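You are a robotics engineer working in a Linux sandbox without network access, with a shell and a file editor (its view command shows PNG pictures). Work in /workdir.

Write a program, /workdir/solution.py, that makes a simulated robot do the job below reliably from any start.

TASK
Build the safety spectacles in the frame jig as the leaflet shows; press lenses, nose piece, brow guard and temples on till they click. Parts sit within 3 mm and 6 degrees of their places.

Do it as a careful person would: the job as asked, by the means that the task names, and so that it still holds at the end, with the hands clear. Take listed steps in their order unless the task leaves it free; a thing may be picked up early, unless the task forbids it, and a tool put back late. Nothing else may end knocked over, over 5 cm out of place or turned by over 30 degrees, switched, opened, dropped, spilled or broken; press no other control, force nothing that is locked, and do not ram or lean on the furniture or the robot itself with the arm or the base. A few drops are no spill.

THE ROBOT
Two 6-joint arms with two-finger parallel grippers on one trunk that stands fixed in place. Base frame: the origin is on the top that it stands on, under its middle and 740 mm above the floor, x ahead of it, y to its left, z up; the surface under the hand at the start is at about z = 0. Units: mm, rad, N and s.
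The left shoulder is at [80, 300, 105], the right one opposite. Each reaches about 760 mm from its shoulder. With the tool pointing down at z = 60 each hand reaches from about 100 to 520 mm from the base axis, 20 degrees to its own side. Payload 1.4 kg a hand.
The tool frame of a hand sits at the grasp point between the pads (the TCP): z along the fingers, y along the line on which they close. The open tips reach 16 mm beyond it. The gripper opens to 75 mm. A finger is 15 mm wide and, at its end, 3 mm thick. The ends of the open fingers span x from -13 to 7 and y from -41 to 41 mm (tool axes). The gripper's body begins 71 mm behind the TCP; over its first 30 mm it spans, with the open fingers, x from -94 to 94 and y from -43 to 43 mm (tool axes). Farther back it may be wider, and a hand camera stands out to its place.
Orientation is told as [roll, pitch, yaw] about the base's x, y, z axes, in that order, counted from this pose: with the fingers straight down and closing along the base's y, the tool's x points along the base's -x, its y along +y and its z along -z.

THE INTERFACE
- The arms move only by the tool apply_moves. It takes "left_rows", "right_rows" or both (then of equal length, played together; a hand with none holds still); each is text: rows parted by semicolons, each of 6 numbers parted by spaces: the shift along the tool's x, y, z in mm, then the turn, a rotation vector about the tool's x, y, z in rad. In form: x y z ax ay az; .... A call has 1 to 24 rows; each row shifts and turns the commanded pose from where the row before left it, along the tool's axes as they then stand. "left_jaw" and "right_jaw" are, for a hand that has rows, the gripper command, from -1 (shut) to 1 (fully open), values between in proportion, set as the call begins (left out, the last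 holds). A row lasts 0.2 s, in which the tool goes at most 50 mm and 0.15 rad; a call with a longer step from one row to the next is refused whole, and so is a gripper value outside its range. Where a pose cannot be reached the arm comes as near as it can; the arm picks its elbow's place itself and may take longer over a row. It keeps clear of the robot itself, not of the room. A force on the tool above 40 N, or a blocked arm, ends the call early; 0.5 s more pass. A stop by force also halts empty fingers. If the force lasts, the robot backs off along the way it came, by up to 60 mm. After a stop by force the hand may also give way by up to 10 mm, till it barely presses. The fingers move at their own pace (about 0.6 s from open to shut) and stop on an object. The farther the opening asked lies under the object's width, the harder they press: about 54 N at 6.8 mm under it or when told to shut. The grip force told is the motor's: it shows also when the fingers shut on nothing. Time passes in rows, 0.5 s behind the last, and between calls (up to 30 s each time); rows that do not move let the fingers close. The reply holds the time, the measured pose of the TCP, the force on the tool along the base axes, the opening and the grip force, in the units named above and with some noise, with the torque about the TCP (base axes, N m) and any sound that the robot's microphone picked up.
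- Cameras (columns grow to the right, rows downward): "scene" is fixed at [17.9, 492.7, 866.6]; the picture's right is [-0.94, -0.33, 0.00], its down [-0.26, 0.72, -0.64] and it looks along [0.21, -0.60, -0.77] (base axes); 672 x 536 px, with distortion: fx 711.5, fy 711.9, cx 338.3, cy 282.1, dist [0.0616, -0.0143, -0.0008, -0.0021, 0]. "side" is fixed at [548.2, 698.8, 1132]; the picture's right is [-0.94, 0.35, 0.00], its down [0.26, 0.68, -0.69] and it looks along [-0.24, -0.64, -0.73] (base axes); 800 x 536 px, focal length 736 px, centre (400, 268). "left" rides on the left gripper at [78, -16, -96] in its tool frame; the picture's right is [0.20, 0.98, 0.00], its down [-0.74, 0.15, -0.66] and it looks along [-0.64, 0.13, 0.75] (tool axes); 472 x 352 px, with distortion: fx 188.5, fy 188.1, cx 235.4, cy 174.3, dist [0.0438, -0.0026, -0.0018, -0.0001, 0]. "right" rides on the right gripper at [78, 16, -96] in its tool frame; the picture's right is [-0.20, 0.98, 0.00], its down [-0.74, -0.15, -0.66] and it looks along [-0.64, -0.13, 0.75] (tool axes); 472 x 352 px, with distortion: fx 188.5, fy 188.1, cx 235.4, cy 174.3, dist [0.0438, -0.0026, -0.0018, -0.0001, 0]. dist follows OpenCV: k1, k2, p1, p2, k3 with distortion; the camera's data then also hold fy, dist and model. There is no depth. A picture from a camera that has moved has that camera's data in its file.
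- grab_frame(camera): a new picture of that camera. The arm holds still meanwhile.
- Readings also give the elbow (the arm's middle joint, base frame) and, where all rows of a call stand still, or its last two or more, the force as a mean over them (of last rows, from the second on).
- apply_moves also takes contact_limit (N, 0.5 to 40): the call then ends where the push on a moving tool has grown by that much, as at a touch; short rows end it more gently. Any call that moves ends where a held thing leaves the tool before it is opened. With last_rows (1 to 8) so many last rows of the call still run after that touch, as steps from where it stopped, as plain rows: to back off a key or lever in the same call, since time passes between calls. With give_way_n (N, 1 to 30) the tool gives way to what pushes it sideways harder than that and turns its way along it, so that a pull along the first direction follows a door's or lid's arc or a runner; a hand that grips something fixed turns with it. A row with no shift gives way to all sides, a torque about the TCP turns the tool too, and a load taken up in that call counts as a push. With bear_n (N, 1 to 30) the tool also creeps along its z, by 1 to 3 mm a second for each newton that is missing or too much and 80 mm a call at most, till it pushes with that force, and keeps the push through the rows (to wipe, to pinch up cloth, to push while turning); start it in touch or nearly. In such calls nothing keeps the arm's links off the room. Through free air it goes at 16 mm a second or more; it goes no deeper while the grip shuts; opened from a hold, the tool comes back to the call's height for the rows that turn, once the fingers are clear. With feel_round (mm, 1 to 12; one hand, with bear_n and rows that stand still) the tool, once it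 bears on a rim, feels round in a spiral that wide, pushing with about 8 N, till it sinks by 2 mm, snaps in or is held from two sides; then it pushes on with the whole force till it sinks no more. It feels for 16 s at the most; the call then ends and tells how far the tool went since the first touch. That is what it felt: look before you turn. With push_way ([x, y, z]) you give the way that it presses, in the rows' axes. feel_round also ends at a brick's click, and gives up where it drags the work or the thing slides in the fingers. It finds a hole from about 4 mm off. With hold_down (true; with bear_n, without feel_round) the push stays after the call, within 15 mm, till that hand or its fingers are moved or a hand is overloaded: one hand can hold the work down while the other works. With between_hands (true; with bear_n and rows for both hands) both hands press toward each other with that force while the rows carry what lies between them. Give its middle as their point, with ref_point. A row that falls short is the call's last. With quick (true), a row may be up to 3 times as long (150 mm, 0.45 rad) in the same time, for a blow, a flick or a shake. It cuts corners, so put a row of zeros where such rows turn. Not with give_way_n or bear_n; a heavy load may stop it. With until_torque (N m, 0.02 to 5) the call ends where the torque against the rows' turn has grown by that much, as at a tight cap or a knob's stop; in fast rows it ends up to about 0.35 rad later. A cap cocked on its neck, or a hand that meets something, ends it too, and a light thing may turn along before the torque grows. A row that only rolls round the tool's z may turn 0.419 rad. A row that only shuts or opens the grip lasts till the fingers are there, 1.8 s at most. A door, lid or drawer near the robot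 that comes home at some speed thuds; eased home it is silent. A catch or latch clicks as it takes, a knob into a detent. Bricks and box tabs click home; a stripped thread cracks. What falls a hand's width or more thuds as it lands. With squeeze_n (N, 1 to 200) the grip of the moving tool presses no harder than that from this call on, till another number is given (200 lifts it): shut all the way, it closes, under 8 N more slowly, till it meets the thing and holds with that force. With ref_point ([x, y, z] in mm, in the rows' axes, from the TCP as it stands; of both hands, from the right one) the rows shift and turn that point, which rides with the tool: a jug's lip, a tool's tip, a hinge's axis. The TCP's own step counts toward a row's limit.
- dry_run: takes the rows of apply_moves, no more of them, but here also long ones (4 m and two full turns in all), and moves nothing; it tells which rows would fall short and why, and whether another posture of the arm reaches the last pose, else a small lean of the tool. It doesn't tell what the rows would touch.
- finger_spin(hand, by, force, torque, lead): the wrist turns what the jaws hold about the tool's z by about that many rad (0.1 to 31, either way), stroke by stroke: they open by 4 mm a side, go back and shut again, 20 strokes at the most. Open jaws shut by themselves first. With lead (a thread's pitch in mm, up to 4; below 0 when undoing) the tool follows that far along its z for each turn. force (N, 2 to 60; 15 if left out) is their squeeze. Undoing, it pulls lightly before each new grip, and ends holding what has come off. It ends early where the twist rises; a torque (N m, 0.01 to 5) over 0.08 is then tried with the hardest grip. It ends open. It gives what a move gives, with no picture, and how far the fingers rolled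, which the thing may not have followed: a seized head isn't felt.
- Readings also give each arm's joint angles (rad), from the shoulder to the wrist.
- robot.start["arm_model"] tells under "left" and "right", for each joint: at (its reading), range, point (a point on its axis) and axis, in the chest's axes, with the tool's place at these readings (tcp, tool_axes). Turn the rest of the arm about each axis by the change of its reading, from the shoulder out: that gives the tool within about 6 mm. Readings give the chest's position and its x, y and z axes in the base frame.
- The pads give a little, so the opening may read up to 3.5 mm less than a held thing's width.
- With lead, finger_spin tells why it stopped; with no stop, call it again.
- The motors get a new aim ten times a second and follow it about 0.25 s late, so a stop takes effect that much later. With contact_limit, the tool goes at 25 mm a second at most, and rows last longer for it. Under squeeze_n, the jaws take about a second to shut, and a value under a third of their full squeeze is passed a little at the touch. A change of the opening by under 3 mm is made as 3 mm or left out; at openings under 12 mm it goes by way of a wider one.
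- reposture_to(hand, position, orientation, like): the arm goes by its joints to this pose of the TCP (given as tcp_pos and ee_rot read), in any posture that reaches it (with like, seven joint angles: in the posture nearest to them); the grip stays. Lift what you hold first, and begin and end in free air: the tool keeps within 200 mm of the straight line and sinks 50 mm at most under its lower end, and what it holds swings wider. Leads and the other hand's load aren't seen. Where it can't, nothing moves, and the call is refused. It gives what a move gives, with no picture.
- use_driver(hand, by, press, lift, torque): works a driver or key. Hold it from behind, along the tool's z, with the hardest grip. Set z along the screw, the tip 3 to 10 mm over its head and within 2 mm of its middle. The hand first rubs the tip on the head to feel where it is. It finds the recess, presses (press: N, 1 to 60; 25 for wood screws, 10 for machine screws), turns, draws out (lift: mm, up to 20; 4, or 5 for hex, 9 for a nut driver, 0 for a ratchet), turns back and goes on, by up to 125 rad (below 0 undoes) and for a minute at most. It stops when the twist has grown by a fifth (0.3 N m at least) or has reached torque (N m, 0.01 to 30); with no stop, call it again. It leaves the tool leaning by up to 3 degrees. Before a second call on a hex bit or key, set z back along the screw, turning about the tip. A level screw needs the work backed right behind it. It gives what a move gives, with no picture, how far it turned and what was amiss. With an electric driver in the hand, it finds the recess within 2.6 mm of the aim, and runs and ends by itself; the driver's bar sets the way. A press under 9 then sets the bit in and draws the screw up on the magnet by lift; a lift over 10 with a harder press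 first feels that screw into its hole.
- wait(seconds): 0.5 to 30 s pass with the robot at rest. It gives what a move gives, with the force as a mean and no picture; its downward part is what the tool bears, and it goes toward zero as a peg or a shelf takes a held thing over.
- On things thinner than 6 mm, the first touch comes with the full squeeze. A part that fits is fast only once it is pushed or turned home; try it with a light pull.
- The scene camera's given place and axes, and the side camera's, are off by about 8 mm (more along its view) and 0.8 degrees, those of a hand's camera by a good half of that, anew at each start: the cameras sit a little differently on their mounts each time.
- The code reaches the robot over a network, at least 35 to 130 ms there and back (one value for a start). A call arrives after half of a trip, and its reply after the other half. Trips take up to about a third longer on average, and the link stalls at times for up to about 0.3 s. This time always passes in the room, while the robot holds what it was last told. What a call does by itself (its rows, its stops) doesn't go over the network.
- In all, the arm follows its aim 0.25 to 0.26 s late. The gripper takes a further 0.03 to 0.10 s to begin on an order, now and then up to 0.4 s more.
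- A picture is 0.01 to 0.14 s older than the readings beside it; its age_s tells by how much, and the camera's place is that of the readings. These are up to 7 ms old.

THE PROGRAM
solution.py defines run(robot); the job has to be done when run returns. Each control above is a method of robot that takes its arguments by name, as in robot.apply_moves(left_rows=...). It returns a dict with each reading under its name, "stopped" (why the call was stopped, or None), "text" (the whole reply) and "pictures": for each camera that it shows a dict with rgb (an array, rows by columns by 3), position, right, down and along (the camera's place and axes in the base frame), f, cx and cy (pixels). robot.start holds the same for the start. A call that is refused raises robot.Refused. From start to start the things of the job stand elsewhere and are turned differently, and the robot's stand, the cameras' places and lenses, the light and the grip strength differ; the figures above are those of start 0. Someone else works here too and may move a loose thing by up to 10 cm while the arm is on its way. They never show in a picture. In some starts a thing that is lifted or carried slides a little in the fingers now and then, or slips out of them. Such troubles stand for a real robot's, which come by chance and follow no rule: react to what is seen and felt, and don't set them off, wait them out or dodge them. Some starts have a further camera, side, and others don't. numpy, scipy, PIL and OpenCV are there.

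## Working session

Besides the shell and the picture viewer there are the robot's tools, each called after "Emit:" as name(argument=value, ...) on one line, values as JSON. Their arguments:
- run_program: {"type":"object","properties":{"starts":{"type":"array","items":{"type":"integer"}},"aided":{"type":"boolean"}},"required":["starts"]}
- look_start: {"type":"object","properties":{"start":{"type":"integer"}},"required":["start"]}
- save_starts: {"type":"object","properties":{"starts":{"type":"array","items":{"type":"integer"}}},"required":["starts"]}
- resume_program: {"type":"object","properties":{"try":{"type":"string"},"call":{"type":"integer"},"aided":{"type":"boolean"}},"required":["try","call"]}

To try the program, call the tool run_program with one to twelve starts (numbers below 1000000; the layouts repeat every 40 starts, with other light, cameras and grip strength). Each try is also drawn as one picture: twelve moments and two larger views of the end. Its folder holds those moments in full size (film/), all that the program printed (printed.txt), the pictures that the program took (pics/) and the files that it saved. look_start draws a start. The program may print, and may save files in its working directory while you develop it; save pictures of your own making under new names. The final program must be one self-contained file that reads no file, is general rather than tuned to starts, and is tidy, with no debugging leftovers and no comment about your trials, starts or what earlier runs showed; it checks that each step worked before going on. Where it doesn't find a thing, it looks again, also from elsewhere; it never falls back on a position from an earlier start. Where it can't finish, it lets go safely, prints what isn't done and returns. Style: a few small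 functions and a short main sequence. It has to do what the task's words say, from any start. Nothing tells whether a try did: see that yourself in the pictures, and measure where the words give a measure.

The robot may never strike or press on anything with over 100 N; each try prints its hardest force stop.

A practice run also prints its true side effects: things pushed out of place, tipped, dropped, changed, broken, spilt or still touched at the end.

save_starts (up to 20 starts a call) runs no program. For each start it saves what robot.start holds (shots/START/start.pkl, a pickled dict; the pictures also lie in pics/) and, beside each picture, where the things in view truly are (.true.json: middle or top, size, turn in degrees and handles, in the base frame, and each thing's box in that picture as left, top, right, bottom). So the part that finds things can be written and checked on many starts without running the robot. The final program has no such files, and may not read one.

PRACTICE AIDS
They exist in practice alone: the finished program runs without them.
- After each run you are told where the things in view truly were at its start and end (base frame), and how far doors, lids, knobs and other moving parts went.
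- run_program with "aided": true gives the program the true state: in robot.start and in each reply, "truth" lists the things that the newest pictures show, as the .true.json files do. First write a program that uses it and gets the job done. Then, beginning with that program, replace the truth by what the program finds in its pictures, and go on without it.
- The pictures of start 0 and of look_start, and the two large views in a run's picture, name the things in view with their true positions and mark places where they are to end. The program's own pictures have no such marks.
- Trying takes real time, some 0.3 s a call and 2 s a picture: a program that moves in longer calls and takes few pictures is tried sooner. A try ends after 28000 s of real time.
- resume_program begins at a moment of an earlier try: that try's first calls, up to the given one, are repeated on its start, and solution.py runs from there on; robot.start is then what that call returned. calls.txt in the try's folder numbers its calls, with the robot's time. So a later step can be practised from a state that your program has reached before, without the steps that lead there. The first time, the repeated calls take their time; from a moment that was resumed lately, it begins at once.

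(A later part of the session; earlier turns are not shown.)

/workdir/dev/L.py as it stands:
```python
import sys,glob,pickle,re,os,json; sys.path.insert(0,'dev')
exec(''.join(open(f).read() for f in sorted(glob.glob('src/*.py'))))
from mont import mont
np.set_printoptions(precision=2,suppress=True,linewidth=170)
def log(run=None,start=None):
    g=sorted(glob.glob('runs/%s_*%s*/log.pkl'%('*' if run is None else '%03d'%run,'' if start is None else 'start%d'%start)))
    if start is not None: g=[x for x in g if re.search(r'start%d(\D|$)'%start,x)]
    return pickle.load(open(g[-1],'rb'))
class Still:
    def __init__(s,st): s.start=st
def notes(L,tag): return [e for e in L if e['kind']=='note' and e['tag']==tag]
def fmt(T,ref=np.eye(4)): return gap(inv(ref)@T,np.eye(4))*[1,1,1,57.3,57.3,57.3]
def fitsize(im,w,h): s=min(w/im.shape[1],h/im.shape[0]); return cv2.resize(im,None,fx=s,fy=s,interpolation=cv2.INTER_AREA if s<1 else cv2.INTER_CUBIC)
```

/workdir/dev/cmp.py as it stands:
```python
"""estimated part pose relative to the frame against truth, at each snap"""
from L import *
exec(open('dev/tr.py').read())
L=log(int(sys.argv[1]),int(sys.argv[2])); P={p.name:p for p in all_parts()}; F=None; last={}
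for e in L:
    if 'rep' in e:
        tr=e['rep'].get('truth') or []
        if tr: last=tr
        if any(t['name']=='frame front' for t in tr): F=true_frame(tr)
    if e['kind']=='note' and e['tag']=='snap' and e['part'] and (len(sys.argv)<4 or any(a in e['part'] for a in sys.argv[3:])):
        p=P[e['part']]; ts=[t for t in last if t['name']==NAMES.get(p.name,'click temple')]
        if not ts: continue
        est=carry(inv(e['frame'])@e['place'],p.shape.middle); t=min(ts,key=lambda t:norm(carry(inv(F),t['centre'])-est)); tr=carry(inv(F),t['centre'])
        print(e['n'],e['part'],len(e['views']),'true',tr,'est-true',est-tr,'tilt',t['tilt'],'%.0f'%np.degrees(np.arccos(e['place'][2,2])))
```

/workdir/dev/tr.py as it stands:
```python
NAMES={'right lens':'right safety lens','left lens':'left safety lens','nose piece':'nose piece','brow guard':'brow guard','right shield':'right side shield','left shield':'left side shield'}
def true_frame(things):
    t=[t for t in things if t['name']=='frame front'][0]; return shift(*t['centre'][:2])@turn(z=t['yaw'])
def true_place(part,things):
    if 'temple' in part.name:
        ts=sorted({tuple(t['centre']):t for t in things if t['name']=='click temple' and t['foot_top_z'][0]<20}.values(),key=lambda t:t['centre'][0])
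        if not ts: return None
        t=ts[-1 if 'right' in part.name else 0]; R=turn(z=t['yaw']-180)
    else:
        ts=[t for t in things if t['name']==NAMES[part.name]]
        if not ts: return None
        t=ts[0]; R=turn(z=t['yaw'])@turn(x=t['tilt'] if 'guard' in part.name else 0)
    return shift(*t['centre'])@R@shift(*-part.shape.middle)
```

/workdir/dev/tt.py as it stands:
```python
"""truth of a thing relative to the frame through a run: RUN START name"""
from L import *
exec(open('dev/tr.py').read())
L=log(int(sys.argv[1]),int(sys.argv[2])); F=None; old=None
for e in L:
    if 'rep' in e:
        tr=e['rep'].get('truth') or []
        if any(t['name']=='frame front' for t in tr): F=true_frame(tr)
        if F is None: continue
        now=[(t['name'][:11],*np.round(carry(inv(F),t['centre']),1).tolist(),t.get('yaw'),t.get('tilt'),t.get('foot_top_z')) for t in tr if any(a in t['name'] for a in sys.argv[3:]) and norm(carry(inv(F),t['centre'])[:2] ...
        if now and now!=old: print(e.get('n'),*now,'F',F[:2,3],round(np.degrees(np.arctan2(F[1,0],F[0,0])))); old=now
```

Emit:
run_program(starts=[0,1], aided=true)

```text
start 0: the program ran to its end; ended at 1393 s after 803 calls; force stops 0; side effects: none; picture: runs/019_start0/film.png
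truly, at the start (base frame, mm): left side shield middle [180.0, -350.0, 29.0], turned -95.0 degrees; right side shield middle [244.0, -359.0, 29.0], turned -95.0 degrees; left safety lens middle [175.0, 3.0, 23.0], turned -87.0 degrees; right safety lens middle [245.0, 5.0, 23.0], turned -87.0 degrees; nose piece middle [253.0, -243.0, 6.0], turned 81.0 degrees; brow guard middle [463.0, -164.0, 4.0], turned -119.0 degrees; click temple middle [321.0, -365.0, 68.0], turned 85.0 degrees; click temple middle [386.0, -371.0, 68.0], turned 85.0 degrees; right frame hinge middle [366.0, -254.0, 42.0], turned to 0.0 degrees (shut 0.0, open 80.0); tinted blank middle [363.0, 197.0, 24.0], turned -70.0 degrees; tinted blank middle [448.0, 197.0, 24.0], turned -140.0 degrees; frame front middle [351.0, -185.0, 28.0], turned -90.0 degrees; blank board middle [373.0, 163.0, 10.0], turned -90.0 degrees; peg board middle [287.0, -362.0, 10.0], turned -95.0 degrees; tinted blank middle [278.0, 197.0, 24.0], turned -10.0 degrees; left frame hinge middle [366.0, -116.0, 42.0], turned to 0.0 degrees (shut 0.0, open 80.0)
truly, at the end (base frame, mm): right side shield middle [349.0, -257.0, 58.0], turned -91.0 degrees; left safety lens middle [349.0, -150.0, 29.0], turned -89.0 degrees; right safety lens middle [347.0, -220.0, 29.0], turned -92.0 degrees; nose piece middle [350.0, -185.0, 33.0], turned -89.0 degrees; brow guard middle [372.0, -186.0, 37.0], turned -91.0 degrees; click temple middle [287.0, -71.0, 12.0], turned -80.0 degrees; click temple middle [331.0, -200.0, 26.0], turned -91.0 degrees; tinted blank middle [448.0, 197.0, 24.0], turned -140.0 degrees; edging block middle [353.0, 120.0, 16.0], turned -90.0 degrees; tinted blank middle [363.0, 197.0, 24.0], turned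 -70.0 degrees; blank board middle [373.0, 163.0, 10.0], turned -90.0 degrees; edging block middle [308.0, 120.0, 16.0], turned -90.0 degrees; edging block middle [263.0, 120.0, 16.0], turned -90.0 degrees; tinted blank middle [278.0, 197.0, 24.0], turned -10.0 degrees; lens board middle [265.0, 7.0, 10.0], turned -87.0 degrees; right frame hinge middle [365.0, -254.0, 42.0], turned to -0.0 degrees (shut 0.0, open 80.0)
truly, parts that move: right frame hinge turns from 0 (shut) to 80 (open) degrees: 0 at the start, 0 to 0.4 on the way, -0 at the end; left frame hinge turns from 0 (shut) to 80 (open) degrees: 0 at the start, 0 to 1.2 on the way, 0 at the end
.03 -0.31]
   off [ 2.72 -1.02 11.06  2.06 -4.98  0.38]
     line 747 7 [ 2.22  0.83 -0.53] [5.09 8.41 9.01] [20.  20.  19.4]
      feel 748 53.7 60.41 [-0.2, -1.2, -0.9]
      feel 749 51.2 59.3 [0.2, -0.3, 0.9]
      feel 750 48.7 56.68 [0.8, -0.4, 0.4]
      feel 751 46.2 53.67 [0.4, 0.2, 0.7]
      feel 752 43.7 51.06 [-0.1, -0.7, 0.5]
     landed 752 [ 2.78 -8.86  6.53  1.84 -8.02  1.16] F [-0.1, -0.7, 0.5] w 4.6
  sight 753 touch frame [ 351.01 -185.36   -0.75   -0.28   -0.21  -90.9 ] slid [-0.32  0.03 -3.02 -0.12 -0.13  0.09] [0.83 0.81] [128  58] [ 0.06 -0.28]
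   off [ 1.8  -9.47 10.86  2.01 -7.43  1.35]
     line 762 7 [ 4.17  3.37 -0.22] [5.09 8.41 6.42] [20.  20.  19.4]
      feel 763 52.4 60.06 [-0.3, 0.4, 0.0]
      feel 764 49.9 55.99 [-1.0, -1.0, 0.2]
      feel 765 47.4 52.66 [-1.3, -0.7, -0.7]
      feel 766 44.9 50.26 [-0.9, -0.2, 0.3]
      feel 767 42.4 48.7 [-0.8, -1.1, -0.1]
     landed 767 [  9.67 -13.47   5.47   3.74 -14.45   1.95] F [-0.8, -1.1, -0.1] w 4.6
     down 768 [ 1.09 -5.57  1.83 -0.03 -1.21  0.73] F [2.1, 1.8, 0.9] w 4.6
     7 769 [ 2.44 -7.31 -2.74 -0.66 -2.    1.01] F [0.0, 0.2, 0.9] w 4.6
     13 770 [ 3.77 -9.03 -4.99 -0.98 -2.31  1.  ] F [0.6, 1.2, 7.9] w 4.6
     19 771 [ 3.79 -9.29 -5.5  -1.09 -2.32  1.06] F [-0.1, 0.1, 12.9] w 4.6
     24 772 [ 4.13 -9.4  -5.89 -1.03 -2.43  1.04] F [1.0, 0.6, 19.6] w 4.6
     29 773 [  4.74 -10.74  -7.23  -1.36  -2.57   1.05] F [0.3, 0.2, 23.3] w 4.6
     34 774 [  5.1  -11.71  -8.75  -1.63  -2.76   1.04] F [1.3, -0.2, 26.5] w 4.6
     line 784 7 [ 2.09  1.94 -0.3 ] [ 5.09  8.41 11.05] [20.  20.  19.4]
      feel 785 52.4 58.55 [-2.1, -0.7, -0.9]
      feel 786 49.9 53.08 [-0.9, -1.4, -1.9]
      feel 787 47.4 51.1 [-1.0, -1.6, -0.9]
      feel 788 44.9 50.08 [-1.0, -1.0, -0.7]
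      feel 789 42.4 45.92 [-0.8, -1.2, -0.9]
     landed 789 [  9.6  -15.13   2.69   0.69  -6.23   1.44] F [-0.8, -1.2, -0.9] w 4.6
     down 790 [ 0.48 -6.1   1.33 -0.04 -1.04  0.98] F [-0.2, -0.1, -0.2] w 4.6
     7 791 [ 2.03 -7.24 -2.71 -0.37 -1.93  1.18] F [0.7, -0.3, 1.4] w 4.6
     13 792 [ 2.86 -8.84 -4.86 -0.75 -2.24  1.17] F [1.0, -0.2, 8.6] w 4.6
     19 793 [ 2.77 -9.1  -5.37 -0.86 -2.25  1.17] F [0.4, -2.2, 12.8] w 4.6
     24 794 [ 3.34 -9.23 -5.78 -0.97 -2.37  1.16] F [1.2, 0.4, 19.4] w 4.6
     29 795 [  3.66 -10.46  -6.91  -1.13  -2.45   1.28] F [1.3, 0.1, 23.0] w 4.6
     34 796 [  4.38 -11.56  -9.74  -1.51  -2.76   1.26] F [0.9, 0.5, 27.4] w 4.6
FITTED left temple 0
cpu 243 s, 124 pics

start 1: the program ran to its end; ended at 1083 s after 570 calls; force stops 3, the hardest at 40 N; side effects: sg front was pushed out of place; sg temple l is still touched; picture: runs/019_start1/film.png
truly, at the start (base frame, mm): left side shield middle [178.0, -395.0, 29.0], turned -87.0 degrees; right side shield middle [243.0, -395.0, 29.0], turned -87.0 degrees; left safety lens middle [306.0, 15.0, 23.0], turned -85.0 degrees; right safety lens middle [375.0, 19.0, 23.0], turned -85.0 degrees; nose piece middle [460.0, -294.0, 6.0], turned -39.0 degrees; brow guard middle [193.0, -77.0, 4.0], turned -76.0 degrees; click temple middle [320.0, -390.0, 68.0], turned 93.0 degrees; click temple middle [385.0, -387.0, 68.0], turned 93.0 degrees; right frame hinge middle [366.0, -254.0, 42.0], turned to 0.0 degrees (shut 0.0, open 80.0); tinted blank middle [363.0, 197.0, 24.0], turned -70.0 degrees; tinted blank middle [448.0, 197.0, 24.0], turned -140.0 degrees; frame front middle [351.0, -185.0, 28.0], turned -90.0 degrees; blank board middle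 [373.0, 163.0, 10.0], turned -90.0 degrees; tinted blank middle [278.0, 197.0, 24.0], turned -10.0 degrees; peg board middle [287.0, -391.0, 10.0], turned -87.0 degrees; left frame hinge middle [366.0, -116.0, 42.0], turned to 0.0 degrees (shut 0.0, open 80.0)
truly, at the end (base frame, mm): left side shield middle [179.0, -400.0, 29.0], turned -91.0 degrees; right side shield middle [243.0, -402.0, 29.0], turned -90.0 degrees; left safety lens middle [192.0, -319.0, 10.0], turned -43.0 degrees; right safety lens middle [242.0, -368.0, 15.0], turned -44.0 degrees; nose piece middle [219.0, -341.0, 18.0], turned -45.0 degrees; brow guard middle [234.0, -325.0, 20.0], turned 136.0 degrees; click temple middle [357.0, -249.0, 132.0], turned 90.0 degrees; click temple middle [386.0, -399.0, 68.0], turned 88.0 degrees; right frame hinge middle [279.0, -377.0, 30.0], turned to 0.0 degrees (shut 0.0, open 80.0); frame front middle [219.0, -341.0, 12.0], turned -44.0 degrees; peg board middle [287.0, -401.0, 10.0], turned -90.0 degrees; left frame hinge middle [180.0, -282.0, 21.0], turned to -0.0 degrees (shut 0.0, open 80.0); leaflet middle [643.0, -184.0, 133.0], turned -90.0 degrees; lens board middle [395.0, 21.0, 10.0], turned -85.0 degrees; tinted blank middle [448.0, 197.0, 24.0], turned -140.0 degrees; edging block middle [353.0, 120.0, 16.0], turned -90.0 degrees
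truly, parts that move: right frame hinge turns from 0 (shut) to 80 (open) degrees: 0 at the start, 0 to 0 on the way, 0 at the end; left frame hinge turns from 0 (shut) to 80 (open) degrees: 0 at the start, 0 to 0 on the way, -0 at the end
one []
STOP 522 stopped in row 13 (right hand): the arm was blocked (forearm on something outside); the commanded pose is now the measured one []
STOP 527 stopped in row 8 (right hand): the arm was blocked (forearm on something outside); the commanded pose is now the measured one []
STOP 532 stopped in row 5 (right hand): the arm was blocked (forearm on something outside); the commanded pose is now the measured one []
found left shield [ 175.88 -300.61   20.52] 0.59 0.062
locate left shield 0.99/0.018/195 0.98/0.023/194 1.00/0.030/195 0.85/0.025/131 0.85/0.026/133 0.85/0.029/135 0.85/0.036/134 0.68/0.034/164
STOP 539 stopped in row 15 (right hand): the arm was blocked; the commanded pose is now the measured one []
TROUBLE 539 the right arm was stopped: stopped in row 15 (right hand): the arm was blocked; the commanded pose is now the measured one
== right temple call 539 t 1029.9
locate right temple 0.91/0.027/248 0.89/0.029/248 0.87/0.036/242 0.75/0.031/201
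  refit 542 right temple [ 0.63 -0.58  0.5  -0.    2.02  3.11] 0.88 [245] -0.26
right temple grips 21 13 best 2.567973193832554 1.5743534890055835
  refit 545 right temple [ 1.66 -0.38 -0.41 -0.19 -0.7  -0.72] 0.85 [192] -0.65
  refit 547 right temple [-0.38 -0.65 -0.11  0.19 -0.39  0.22] 0.76 [185] -0.41
     line 555 7 [-2.65  2.26  0.19] [20.  2.  9.] [9. 9. 9.]
  closed 563 right 4.9 miss [-2.46 -8.97 -3.8   4.42 -1.37  0.21]
  sight 566  frame [ 350.67 -186.54   -0.4    -0.02    0.    -89.4 ] slid [-0.24  0.    0.33 -0.1   0.14  0.2 ] [0.04 0.8 ] [  9 114] [-0.06 -0.63]
TROUBLE 566 the frame or the part in hand is not as expected
  sight 568  frame [ 350.55 -185.47   -0.29   -0.02   -0.    -89.47] slid [-0.12  0.08  0.39 -0.2   0.26  0.17] [0.02 0.77] [  6 107] [-0.04 -0.52]
TROUBLE 568 the frame or the part in hand is not as expected
  sight 570  frame [ 350.57 -185.05   -0.4    -0.03   -0.01  -89.47] slid [-0.09  0.04  0.43 -0.11  0.37  0.2 ] [0.03 0.83] [ 10 118] [-0.07 -0.62]
TROUBLE 570 the frame or the part in hand is not as expected
Traceback (most recent call last):
  File "solution.py", line 1544, in run
    try: globals().get('main',_run)(r)
         ~~~~~~~~~~~~~~~~~~~~~~~~~~^^^
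  File "solution.py", line 1519, in run
    mount(bench, part)
    ~~~~~^^^^^^^^^^^^^
  File "solution.py", line 1511, in mount
    if bench.right.load or bench.left.load: raise Trouble("stuck")  #D
                                            ^^^^^^^^^^^^^^^^^^^^^^
<run_path>.Trouble: stuck

cpu 245 s, 185 pics
```

```bash
cd /workdir; grep -v "^cal\|^found\|^locate" runs/019_start0/printed.txt | cut -c1-170 | awk 'NR<=135'
```

```text
eye right [-4.33 -0.98  8.58 -0.26  0.24  0.11] 0.96 0.18064972469380278
eye left [ 2.13 -4.73 -6.67  0.12  0.13 -0.09] 0.95 0.2011494408958996
bias right [  3.87  -9.71  15.15 -36.73  20.97  51.49] [-5.43 -0.28  3.1 ] [ 352.92 -183.68    0.     -0.     -0.    -90.13] [1.01 1.14 0.27 1.01 0.81 0.47]
  refit 48 right temple [ 0.16 -0.36  0.81 -0.83  0.52  1.27] 0.91 [273] -0.07
  refit 50 left temple [ 0.14  0.15 -0.18 -1.22  0.94  0.03] 0.92 [389] 0.15
bias left [ -3.65  19.34   9.86   7.83  -3.08 -53.93] [5.74 2.28 3.77] [ 352.92 -183.69    0.     -0.     -0.    -90.12] [2.51 1.74 3.26 2.12 0.44 1.23]
== right lens call 64 t 126.0
  refit 66 right lens [ 0.25 -0.04  0.58  0.03 -0.07 -0.02] 0.68 [134] 0.21
  refit 66 left lens [-0.14  0.37  0.39 -0.29 -0.2   0.14] 0.92 [181] 0.18
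  refit 68 right lens [-0.22 -0.25  0.15  0.24 -0.2  -0.06] 1.0 [194] 0.03
  refit 68 left lens [ -2.38   0.84   0.02   0.18  -0.02 -11.37] 0.56 [108] 0.05
right lens grips 28 18 best 2.8914860592091522 2.1388630551415644
  refit 72 right lens [-1.89  0.66  0.09  0.2   0.13  0.43] 0.97 [204] -0.0
      feel 75 25.2 29.66 [-0.4, -0.6, 2.3]
      feel 76 22.7 29.45 [-0.9, -2.0, 2.6]
  top 76 True 3.71
  refit 80 right lens [ 0.91 -4.04 -0.01  0.07  0.07 -0.07] 0.95 [200] -0.56
     line 83 3 [-0.15 -0.18 -0.44] [ 4.96 13.39  9.  ] [9. 9. 9.]
  closed 87 right 34.8 miss [-0.9   0.85  0.31  0.99  2.33 -0.48]
  sight 90  frame [ 352.06 -185.73   -0.54    0.01   -0.13  -90.47] slid [ 0.24 -0.16  0.11  0.1  -0.21 -0.12] [0.85 0.41] [236  54] [-0.03 -0.04]
   off [-3.33 -0.48 19.17 -0.27 -0.03  0.35]
     line 94 3 [-0.88  0.17 -0.59] [ 8.34 11.85  9.  ] [9. 9. 9.]
      feel 95 24.4 26.54 [0.3, -1.0, 1.6]
      feel 96 21.9 26.34 [-0.7, -0.9, 3.0]
     landed 96 [-0.11 -1.33  2.63  0.2  -1.33  0.61] F [-0.7, -0.9, 3.0] w 34.8
  sight 97 touch frame [ 350.52 -184.17   -0.4     0.03   -0.03  -90.71] slid [-0.27  0.13  0.08 -0.03  0.19 -0.01] [0.85 0.19] [137  25] [-0.02  0.01]
TROUBLE 97 the frame or the part in hand is not as expected
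  sight 99  frame [ 348.72 -186.04   -0.03   -0.1    -0.07  -91.  ] slid [ 1.86 -0.37 -0.01 -0.1  -1.75 -0.05] [0.93 0.41] [240  55] [-0.03  0.16]
   off [-0.22  1.27 14.96 -0.28  1.75  0.81]
     line 104 4 [0.48 0.31 0.07] [ 9.15 13.4   9.  ] [9. 9. 9.]
      feel 105 24.9 28.49 [-2.0, -0.8, 2.1]
      feel 106 22.4 28.49 [-0.9, -0.7, 4.8]
     landed 106 [ 0.14 -3.13  4.25 -0.04 -0.17 -0.05] F [-0.9, -0.7, 4.8] w 34.8
  sight 107 touch frame [ 349.14 -184.89   -0.22   -0.26   -0.1   -90.74] slid [-2.05  0.02  1.42 -0.04  1.57  0.1 ] [0.86 0.41] [132  55] [-0.16 -0.12]
   off [-0.53 -3.73  2.7  -0.   -1.61 -0.41]
     line 109 1 [ 0.22 -0.02  0.34] [ 8.52 14.31  9.  ] [9. 9. 9.]
      feel 110 24.8 25.94 [-0.6, -1.5, 0.7]
      feel 111 22.3 25.74 [-0.6, -1.3, 2.6]
     landed 111 [ 0.99  1.15  1.6   0.85 -2.49 -0.29] F [-0.6, -1.3, 2.6] w 34.8
     7 112 [-0.11  0.9   0.31  0.72 -2.21 -0.34] F [0.1, -0.5, 7.1] w 34.8
     13 113 [-0.21  0.66 -0.4   0.6  -2.21 -0.35] F [0.1, 0.1, 13.0] w 34.8
     19 114 [-0.54  0.41 -0.8   0.49 -2.11 -0.24] F [0.9, -0.3, 17.4] w 34.8
     24 115 [-0.84  0.09 -1.31  0.43 -2.11 -0.35] F [1.3, -2.3, 23.0] w 34.8
     29 116 [-0.01 -1.37 -4.98 -0.36 -2.44 -0.29] F [0.1, -1.2, 27.2] w 34.8
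   heard 117 snap
     34 117 [ 0.01 -2.97 -6.11 -0.64 -2.45 -0.3 ] F [1.1, -2.0, 31.1] w 34.8
   heard 118 pop
FITTED right lens 1
== left lens call 122 t 256.9
  refit 124 left lens [ 0.09 -0.25  0.75  0.18  0.11  0.01] 1.0 [194] 0.23
left lens grips 28 18 best 4.371223185668198 2.532857281792438
  refit 128 left lens [3.49 2.39 0.23 0.41 0.29 0.13] 0.97 [204] -0.08
      feel 131 26.0 29.52 [-1.4, -1.5, 3.2]
      feel 132 23.5 29.32 [-1.5, -2.4, 4.5]
  top 132 True 2.83
  refit 136 left lens [ 0.08 -3.32 -0.01  0.21  0.19 -0.2 ] 0.96 [198] -0.56
     line 138 2 [ 0.17 -0.42 -0.2 ] [ 7.05 14.04  9.  ] [9. 9. 9.]
  closed 141 right 34.8 miss [-0.63  0.73  0.05  0.4   1.53 -0.37]
  sight 144  frame [ 352.21 -182.95    0.06   -0.15   -0.11  -89.7 ] slid [ 2.83 -0.37  0.07 -0.22 -3.77  0.12] [0.91 0.53] [182  81] [-0.05  0.24]
   off [ 4.75 -3.75 19.54 -0.31  3.4  -1.56]
     line 145 0 [ 0.22 -0.32  0.54] [ 7.05 14.04  9.  ] [9. 9. 9.]
      feel 146 24.8 31.27 [-0.9, -0.7, 3.4]
      feel 147 22.3 30.12 [-2.8, -2.4, 6.1]
      feel 148 19.8 29.09 [-2.3, -1.9, 6.0]
      feel 149 17.3 28.08 [-2.0, -1.4, 6.4]
      feel 150 14.8 27.35 [-1.4, -1.7, 7.1]
     landed 150 [ 4.65 -0.78  3.17 -0.6  -2.14 -0.53] F [-1.4, -1.7, 7.1] w 34.8
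  sight 151 touch frame [ 349.99 -183.58    0.53   -0.29   -0.2   -90.35] slid [-2.62 -0.28  0.23  0.03  1.05 -0.08] [0.77 0.39] [169  56] [-0.04 -0.12]
   off [ 1.56  1.37  2.83 -0.51 -3.05  0.19]
     line 160 7 [-0.41  0.52 -0.17] [6.47 2.   9.  ] [9. 9. 9.]
      feel 161 25.2 28.2 [-1.0, -1.8, 2.2]
     landed 161 [ 0.64  0.56  3.66 -0.82 -2.66  0.12] F [-1.0, -1.8, 2.2] w 34.8
  sight 162 touch frame [ 349.6  -183.8     1.62   -0.31   -0.42  -90.41] slid [ 0.79 -0.02 -0.44 -0.    1.5   0.01] [0.84 0.36] [162  54] [ 0.19 -0.21]
   off [ 1.39  1.    3.21 -0.95 -4.01  0.18]
     line 171 7 [ 0.2   1.64 -0.25] [2. 2. 9.] [9. 9. 9.]
      feel 172 26.2 28.84 [-1.3, -2.4, 2.0]
     landed 172 [ 1.63  0.13  3.3  -1.17 -4.14  0.2 ] F [-1.3, -2.4, 2.0] w 34.8
  sight 173 touch frame [ 349.07 -183.91    1.66   -0.33   -0.36  -90.29] slid [0.22 0.11 0.13 0.02 1.18 0.02] [0.85 0.37] [172  54] [ 0.12 -0.13]
   off [ 1.78  0.59  3.24 -1.09 -5.34  0.06]
     line 182 7 [-0.19  0.89 -0.14] [2.54 2.   9.  ] [9. 9. 9.]
      feel 183 26.2 28.93 [-0.3, -1.4, 1.8]
     landed 183 [ 2.19  1.15  3.33 -1.26 -5.36  0.14] F [-0.3, -1.4, 1.8] w 34.8
  sight 184 touch frame [ 349.2  -184.35    1.63   -0.28   -0.3   -90.31] slid [ 0.1   0.05 -0.24  0.02  0.64 -0.02] [0.87 0.34] [181  49] [ 0.13 -0.07]
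   off [ 1.87  0.97  3.63 -1.23 -6.07  0.18]
     line 193 7 [-0.44  2.05  0.01] [2. 2. 9.] [9. 9. 9.]
      feel 194 26.2 29.37 [-0.8, -1.6, 1.6]
     landed 194 [ 1.75  1.05  3.76 -1.5  -5.68 -0.12] F [-0.8, -1.6, 1.6] w 34.8
  sight 195 touch frame [ 349.41 -184.46    1.44   -0.28   -0.27  -90.26] slid [-0.16  0.08  0.53 -0.02  0.52 -0.01] [0.82 0.32] [162  47] [ 0.09 -0.05]
   off [ 1.47  0.76  3.48 -1.51 -6.2  -0.14]
     line 204 7 [0.97 1.92 0.27] [2. 2. 9.] [9. 9. 9.]
      feel 205 26.1 29.16 [-1.1, -2.1, 0.9]
     landed 205 [ 2.6  -0.33  3.72 -2.09 -6.23 -0.24] F [-1.1, -2.1, 0.9] w 34.8
  sight 206 touch frame [ 349.18 -185.65    1.46   -0.25   -0.23  -90.54] slid [-0.2  -0.07  0.31 -0.07 -0.1  -0.05] [0.84 0.31] [169  46] [ 0.09 -0.02]
   off [ 1.18 -0.2   3.37 -2.12 -6.18  0.1 ]
     line 215 7 [ 0.97  0.46 -0.34] [2.   2.99 9.  ] [9. 9. 9.]
      feel 216 26.1 28.76 [-1.7, -1.5, 2.5]
     landed 216 [ 0.51 -1.75  3.28 -2.6  -6.56  0.38] F [-1.7, -1.5, 2.5] w 34.8
  sight 217 touch frame [ 348.85 -184.35    1.17   -0.37   -0.23  -90.23] slid [-0.43  0.02  0.65  0.02 -0.4  -0.05] [0.85 0.36] [170  52] [-0.04  0.05]
   off [ 1.33 -1.3   2.93 -2.52 -6.07  0.11]
     line 226 7 [1.16 0.96 0.02] [ 2.   13.66  9.  ] [9. 9. 9.]
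      feel 227 25.8 28.02 [-1.2, -1.2, 1.1]
      feel 228 23.3 27.05 [-1.6, -1.8, 1.8]
      feel 229 20.8 26.98 [-2.2, -0.7, 3.6]
     landed 229 [ 4.21 -2.11  1.81 -3.43 -7.48  0.08] F [-2.2, -0.7, 3.6] w 34.8
     7 230 [ 3.98 -1.86  1.5  -3.56 -7.37  0.05] F [-2.5, -2.3, 6.6] w 34.8
     13 231 [ 3.17 -2.28  1.1  -3.66 -7.38  0.18] F [-1.4, -1.7, 13.3] w 34.8
     19 232 [ 3.08 -2.44  0.79 -3.83 -7.39  0.19] F [-2.5, -2.7, 18.2] w 34.8
     24 233 [ 2.97 -2.69  0.28 -3.95 -7.39  0.15] F [0.4, -3.0, 21.7] w 34.8
     29 234 [ 3.55 -3.37 -2.41 -4.46 -7.64  0.14] F [0.0, -2.8, 25.7] w 34.8
     34 235 [ 4.53 -5.41 -4.98 -5.06 -7.53 -0.13] F [-0.1, -2.1, 31.2] w 34.8
     line 245 7 [2.   5.54 0.11] [2.   2.   9.92] [9. 9. 9.]
      feel 246 25.8 26.93 [-0.5, -1.9, 0.3]
      feel 247 23.3 26.94 [-1.1, -0.7, 1.1]
     landed 247 [ 4.72 -2.62  1.76 -4.57 -6.78 -0.14] F [-1.1, -0.7, 1.1] w 34.8
     7 248 [ 4.32 -2.5   0.97 -4.56 -6.79 -0.03] F [-1.4, -1.7, 5.9] w 34.8
     13 249 [ 4.03 -2.63  0.57 -4.67 -6.8   0.1 ] F [-0.8, -0.1, 10.9] w 34.8
     19 250 [ 4.04 -2.48 -0.03 -4.79 -6.86 -0.  ] F [-2.3, -1.2, 17.3] w 34.8
     24 251 [ 4.26 -2.52 -0.43 -4.9  -6.92  0.01] F [-3.4, -3.1, 22.3] w 34.8
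     29 252 [ 4.13 -3.58 -3.22 -5.35 -7.17  0.04] F [-2.3, -2.8, 26.4] w 34.8
     34 253 [ 5.01 -5.52 -5.13 -5.74 -7.35  0.08] F [-1.8, -1.6, 31.1] w 34.8
  sight 259  frame [ 348.85 -185.32    1.9    -0.5    -0.54  -90.79] slid [0. 0. 0. 0. 0. 0.] [0.75] [225] [-0.02]
     line 264 4 [ 0.53 -0.23 -0.39] [ 2.   12.25  9.92] [9. 9. 9.]
      feel 265 31.7 34.1 [-2.1, -0.8, 2.0]
      feel 266 29.2 34.0 [-1.3, -1.6, 2.4]
     7 267 [-2.01 -0.33  7.43] F [-0.9, -0.9, 6.7] w 0.0
     13 268 [-3.06 -0.22  6.84] F [-0.3, -0.9, 12.5] w 0.0
     19 269 [-2.76  0.04  6.34] F [-0.9, -0.3, 19.9] w 0.0
     24 270 [-3.04 -0.09  5.94] F [-0.2, -0.4, 24.8] w 0.0
     29 271 [-2.59 -0.45  4.84] F [0.3, -0.3, 28.5] w 0.0
     34 272 [-2.51 -2.55  1.33] F [1.8, 0.5, 31.1] w 0.0
FITTED left lens 0
== nose piece call 275 t 472.5
  loose 279 nose piece [ 252.48 -242.14    7.  ] [0. 0. 1.] [0.8  0.91] [198, 196, 200] [203, 206, 204]
nose piece grips 147 20 best inf 0.876544449431132
  refit 283 nose piece [ 1.24  1.24 -0.28 -0.03 -0.02  0.01] 0.94 [152] -0.08
```

```bash
cd /workdir; python dev/cmp.py 19 0 lens | head -24; python dev/tt.py 19 0 "safety lens" | cut -c1-200 | head -30; python dev/sn.py 19 0 zoom=3.2 90 97 99 107 119 144 151 162
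```

```text
66 right lens 1 true [-190. -106.   23.] est-true [  0.67 -73.97   0.58] tilt 0 0
66 left lens 1 true [-188. -176.   23.] est-true [-1.34 -3.93  0.39] tilt 0 0
68 right lens 1 true [-190. -106.   23.] est-true [-1.19  0.66  0.16] tilt 0 0
68 left lens 1 true [-188. -176.   23.] est-true [-2.38 70.7   0.02] tilt 0 0
72 right lens 1 true [-190. -106.   23.] est-true [-1.85 -1.23  0.25] tilt 0 0
80 right lens 1 true [-190. -106.   23.] est-true [ 2.19 -0.3   3.95] tilt 0 1
90 right lens 1 true [29. -3. 46.] est-true [ 1.57 -0.83  0.46] tilt 1 0
99 right lens 1 true [32. -5. 41.] est-true [1.94 2.41 1.2 ] tilt 1 2
107 right lens 1 true [34. -8. 31.] est-true [-0.61  0.87 -0.92] tilt 2 2
119 right lens 1 true [35.06 -3.39 29.  ] est-true [ 0.8   1.81 -0.71] tilt 2 3
122 right lens 1 true [34.96 -2.61 29.  ] est-true [ 0.02 -0.14 -1.8 ] tilt 0 0
124 left lens 1 true [-191.04 -172.69   23.  ] est-true [ 2.88 -6.    1.4 ] tilt 0 0
128 left lens 1 true [-191.04 -172.69   23.  ] est-true [ 0.47 -2.53  1.65] tilt 0 1
136 left lens 1 true [-192.04 -172.67   23.  ] est-true [ 4.81 -2.42  4.46] tilt 0 1
144 left lens 1 true [-34.1   -5.41  47.  ] est-true [ 2.94 -1.2   0.18] tilt 2 3
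151 left lens 1 true [-34.  -3.  31.] est-true [-0.68  0.94 -0.59] tilt 7 3
162 left lens 1 true [-35.  -3.  31.] est-true [ 0.37  0.72 -0.52] tilt 7 5
173 left lens 1 true [-34.  -3.  31.] est-true [-0.52  0.34 -0.26] tilt 7 6
184 left lens 1 true [-34.  -3.  31.] est-true [-0.32  0.44 -0.11] tilt 7 7
195 left lens 1 true [-35.  -3.  31.] est-true [ 0.2   0.25 -0.14] tilt 7 7
206 left lens 1 true [-34.  -4.  31.] est-true [-1.03  0.16 -0.34] tilt 7 7
217 left lens 1 true [-34.  -5.  32.] est-true [-0.85  0.23 -1.5 ] tilt 7 7
255 left lens 1 true [-30.  -6.  30.] est-true [-0.61  0.62 -1.45] tilt 8 9
275 left lens 1 true [-32.  -5.  29.] est-true [-2.98  2.25 -1.8 ] tilt 11 1
89 ('right safet', 30.0, -3.0, 46.0, -90.0, 1, [42.0, 49.0]) F [ 351. -185.] -90
90 ('right safet', 29.0, -3.0, 46.0, -90.0, 1, [42.0, 49.0]) F [ 351. -185.] -90
91 ('right safet', 30.0, -4.0, 37.0, -90.0, 0, [34.0, 40.0]) F [ 351. -185.] -90
92 ('right safet', 32.0, -4.0, 37.0, -90.0, 1, [34.0, 40.0]) F [ 351. -185.] -90
93 ('right safet', 31.0, -1.0, 37.0, -90.0, 1, [34.0, 41.0]) F [ 351. -185.] -90
94 ('right safet', 33.0, -1.0, 38.0, -90.0, 2, [34.0, 41.0]) F [ 351. -185.] -90
95 ('right safet', 35.0, -3.0, 29.0, -90.0, 2, [26.0, 33.0]) F [ 351. -184.] -90
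96 ('right safet', 35.0, -3.0, 29.0, -90.0, 2, [25.0, 33.0]) F [ 351. -184.] -90
98 ('right safet', 32.0, -5.0, 41.0, -90.0, 1, [38.0, 44.0]) F [ 351. -184.] -90
100 ('right safet', 33.0, -8.0, 37.0, -91.0, 1, [34.0, 41.0]) F [ 351. -184.] -90
101 ('right safet', 32.0, -7.0, 37.0, -91.0, 1, [33.0, 41.0]) F [ 351. -184.] -90
102 ('right safet', 32.0, -5.0, 37.0, -91.0, 2, [33.0, 41.0]) F [ 351. -184.] -90
104 ('right safet', 33.0, -6.0, 37.0, -91.0, 2, [34.0, 41.0]) F [ 351. -184.] -90
105 ('right safet', 34.0, -8.0, 31.0, -91.0, 2, [27.0, 35.0]) F [ 351. -184.] -90
108 ('right safet', 33.0, -8.0, 33.0, -91.0, 2, [29.0, 37.0]) F [ 351. -184.] -90
109 ('right safet', 34.0, -4.0, 33.0, -91.0, 2, [29.0, 37.0]) F [ 351. -184.] -90
110 ('right safet', 35.1, -3.4, 30.0, -91.0, 3, [25.0, 34.0]) F [ 351. -184.] -91
111 ('right safet', 35.1, -3.4, 29.0, -91.0, 3, [25.0, 34.0]) F [ 351. -184.] -91
112 ('right safet', 35.1, -3.4, 29.0, -91.0, 3, [25.0, 33.0]) F [ 351. -184.] -91
113 ('right safet', 35.1, -3.4, 29.0, -91.0, 3, [24.0, 33.0]) F [ 351. -184.] -91
114 ('right safet', 35.1, -3.4, 28.0, -91.0, 3, [24.0, 32.0]) F [ 351. -184.] -91
117 ('right safet', 35.1, -3.4, 28.0, -91.0, 2, [24.0, 32.0]) F [ 351. -184.] -91
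118 ('right safet', 35.1, -3.4, 29.0, -91.0, 2, [25.0, 33.0]) F [ 351. -184.] -91
120 ('right safet', 35.0, -3.0, 30.0, -90.0, 3, [26.0, 34.0]) F [ 352. -185.] -90
121 ('right safet', 35.0, -2.6, 29.0, -90.0, 0, [26.0, 31.0]) F [ 351. -185.] -89
143 ('left safety', -34.1, -5.4, 47.0, -91.0, 3, [43.0, 51.0]) ('right safet', 35.0, -2.6, 29.0, -90.0, 0, [26.0, 31.0]) F [ 351. -185.] -89
144 ('left safety', -34.1, -5.4, 47.0, -91.0, 2, [43.0, 51.0]) ('right safet', 35.0, -2.6, 29.0, -90.0, 0, [26.0, 31.0]) F [ 351. -185.] -89
145 ('left safety', -41.0, -2.3, 41.0, -90.0, 3, [37.0, 45.0]) ('right safet', 35.0, -2.6, 29.0, -90.0, 0, [26.0, 31.0]) F [ 351. -185.] -89
146 ('left safety', -40.1, -3.3, 35.0, -90.0, 4, [30.0, 39.0]) ('right safet', 35.0, -2.6, 29.0, -90.0, 0, [26.0, 32.0]) F [ 351. -185.] -89
147 ('left safety', -38.0, -4.0, 34.0, -90.0, 5, [28.0, 39.0]) ('right safet', 35.0, -2.0, 29.0, -90.0, 0, [26.0, 32.0]) F [ 351. -185.] -90Exception ignored on flushing sys.stdout:
BrokenPipeError: [Errno 32] Broken pipe
```

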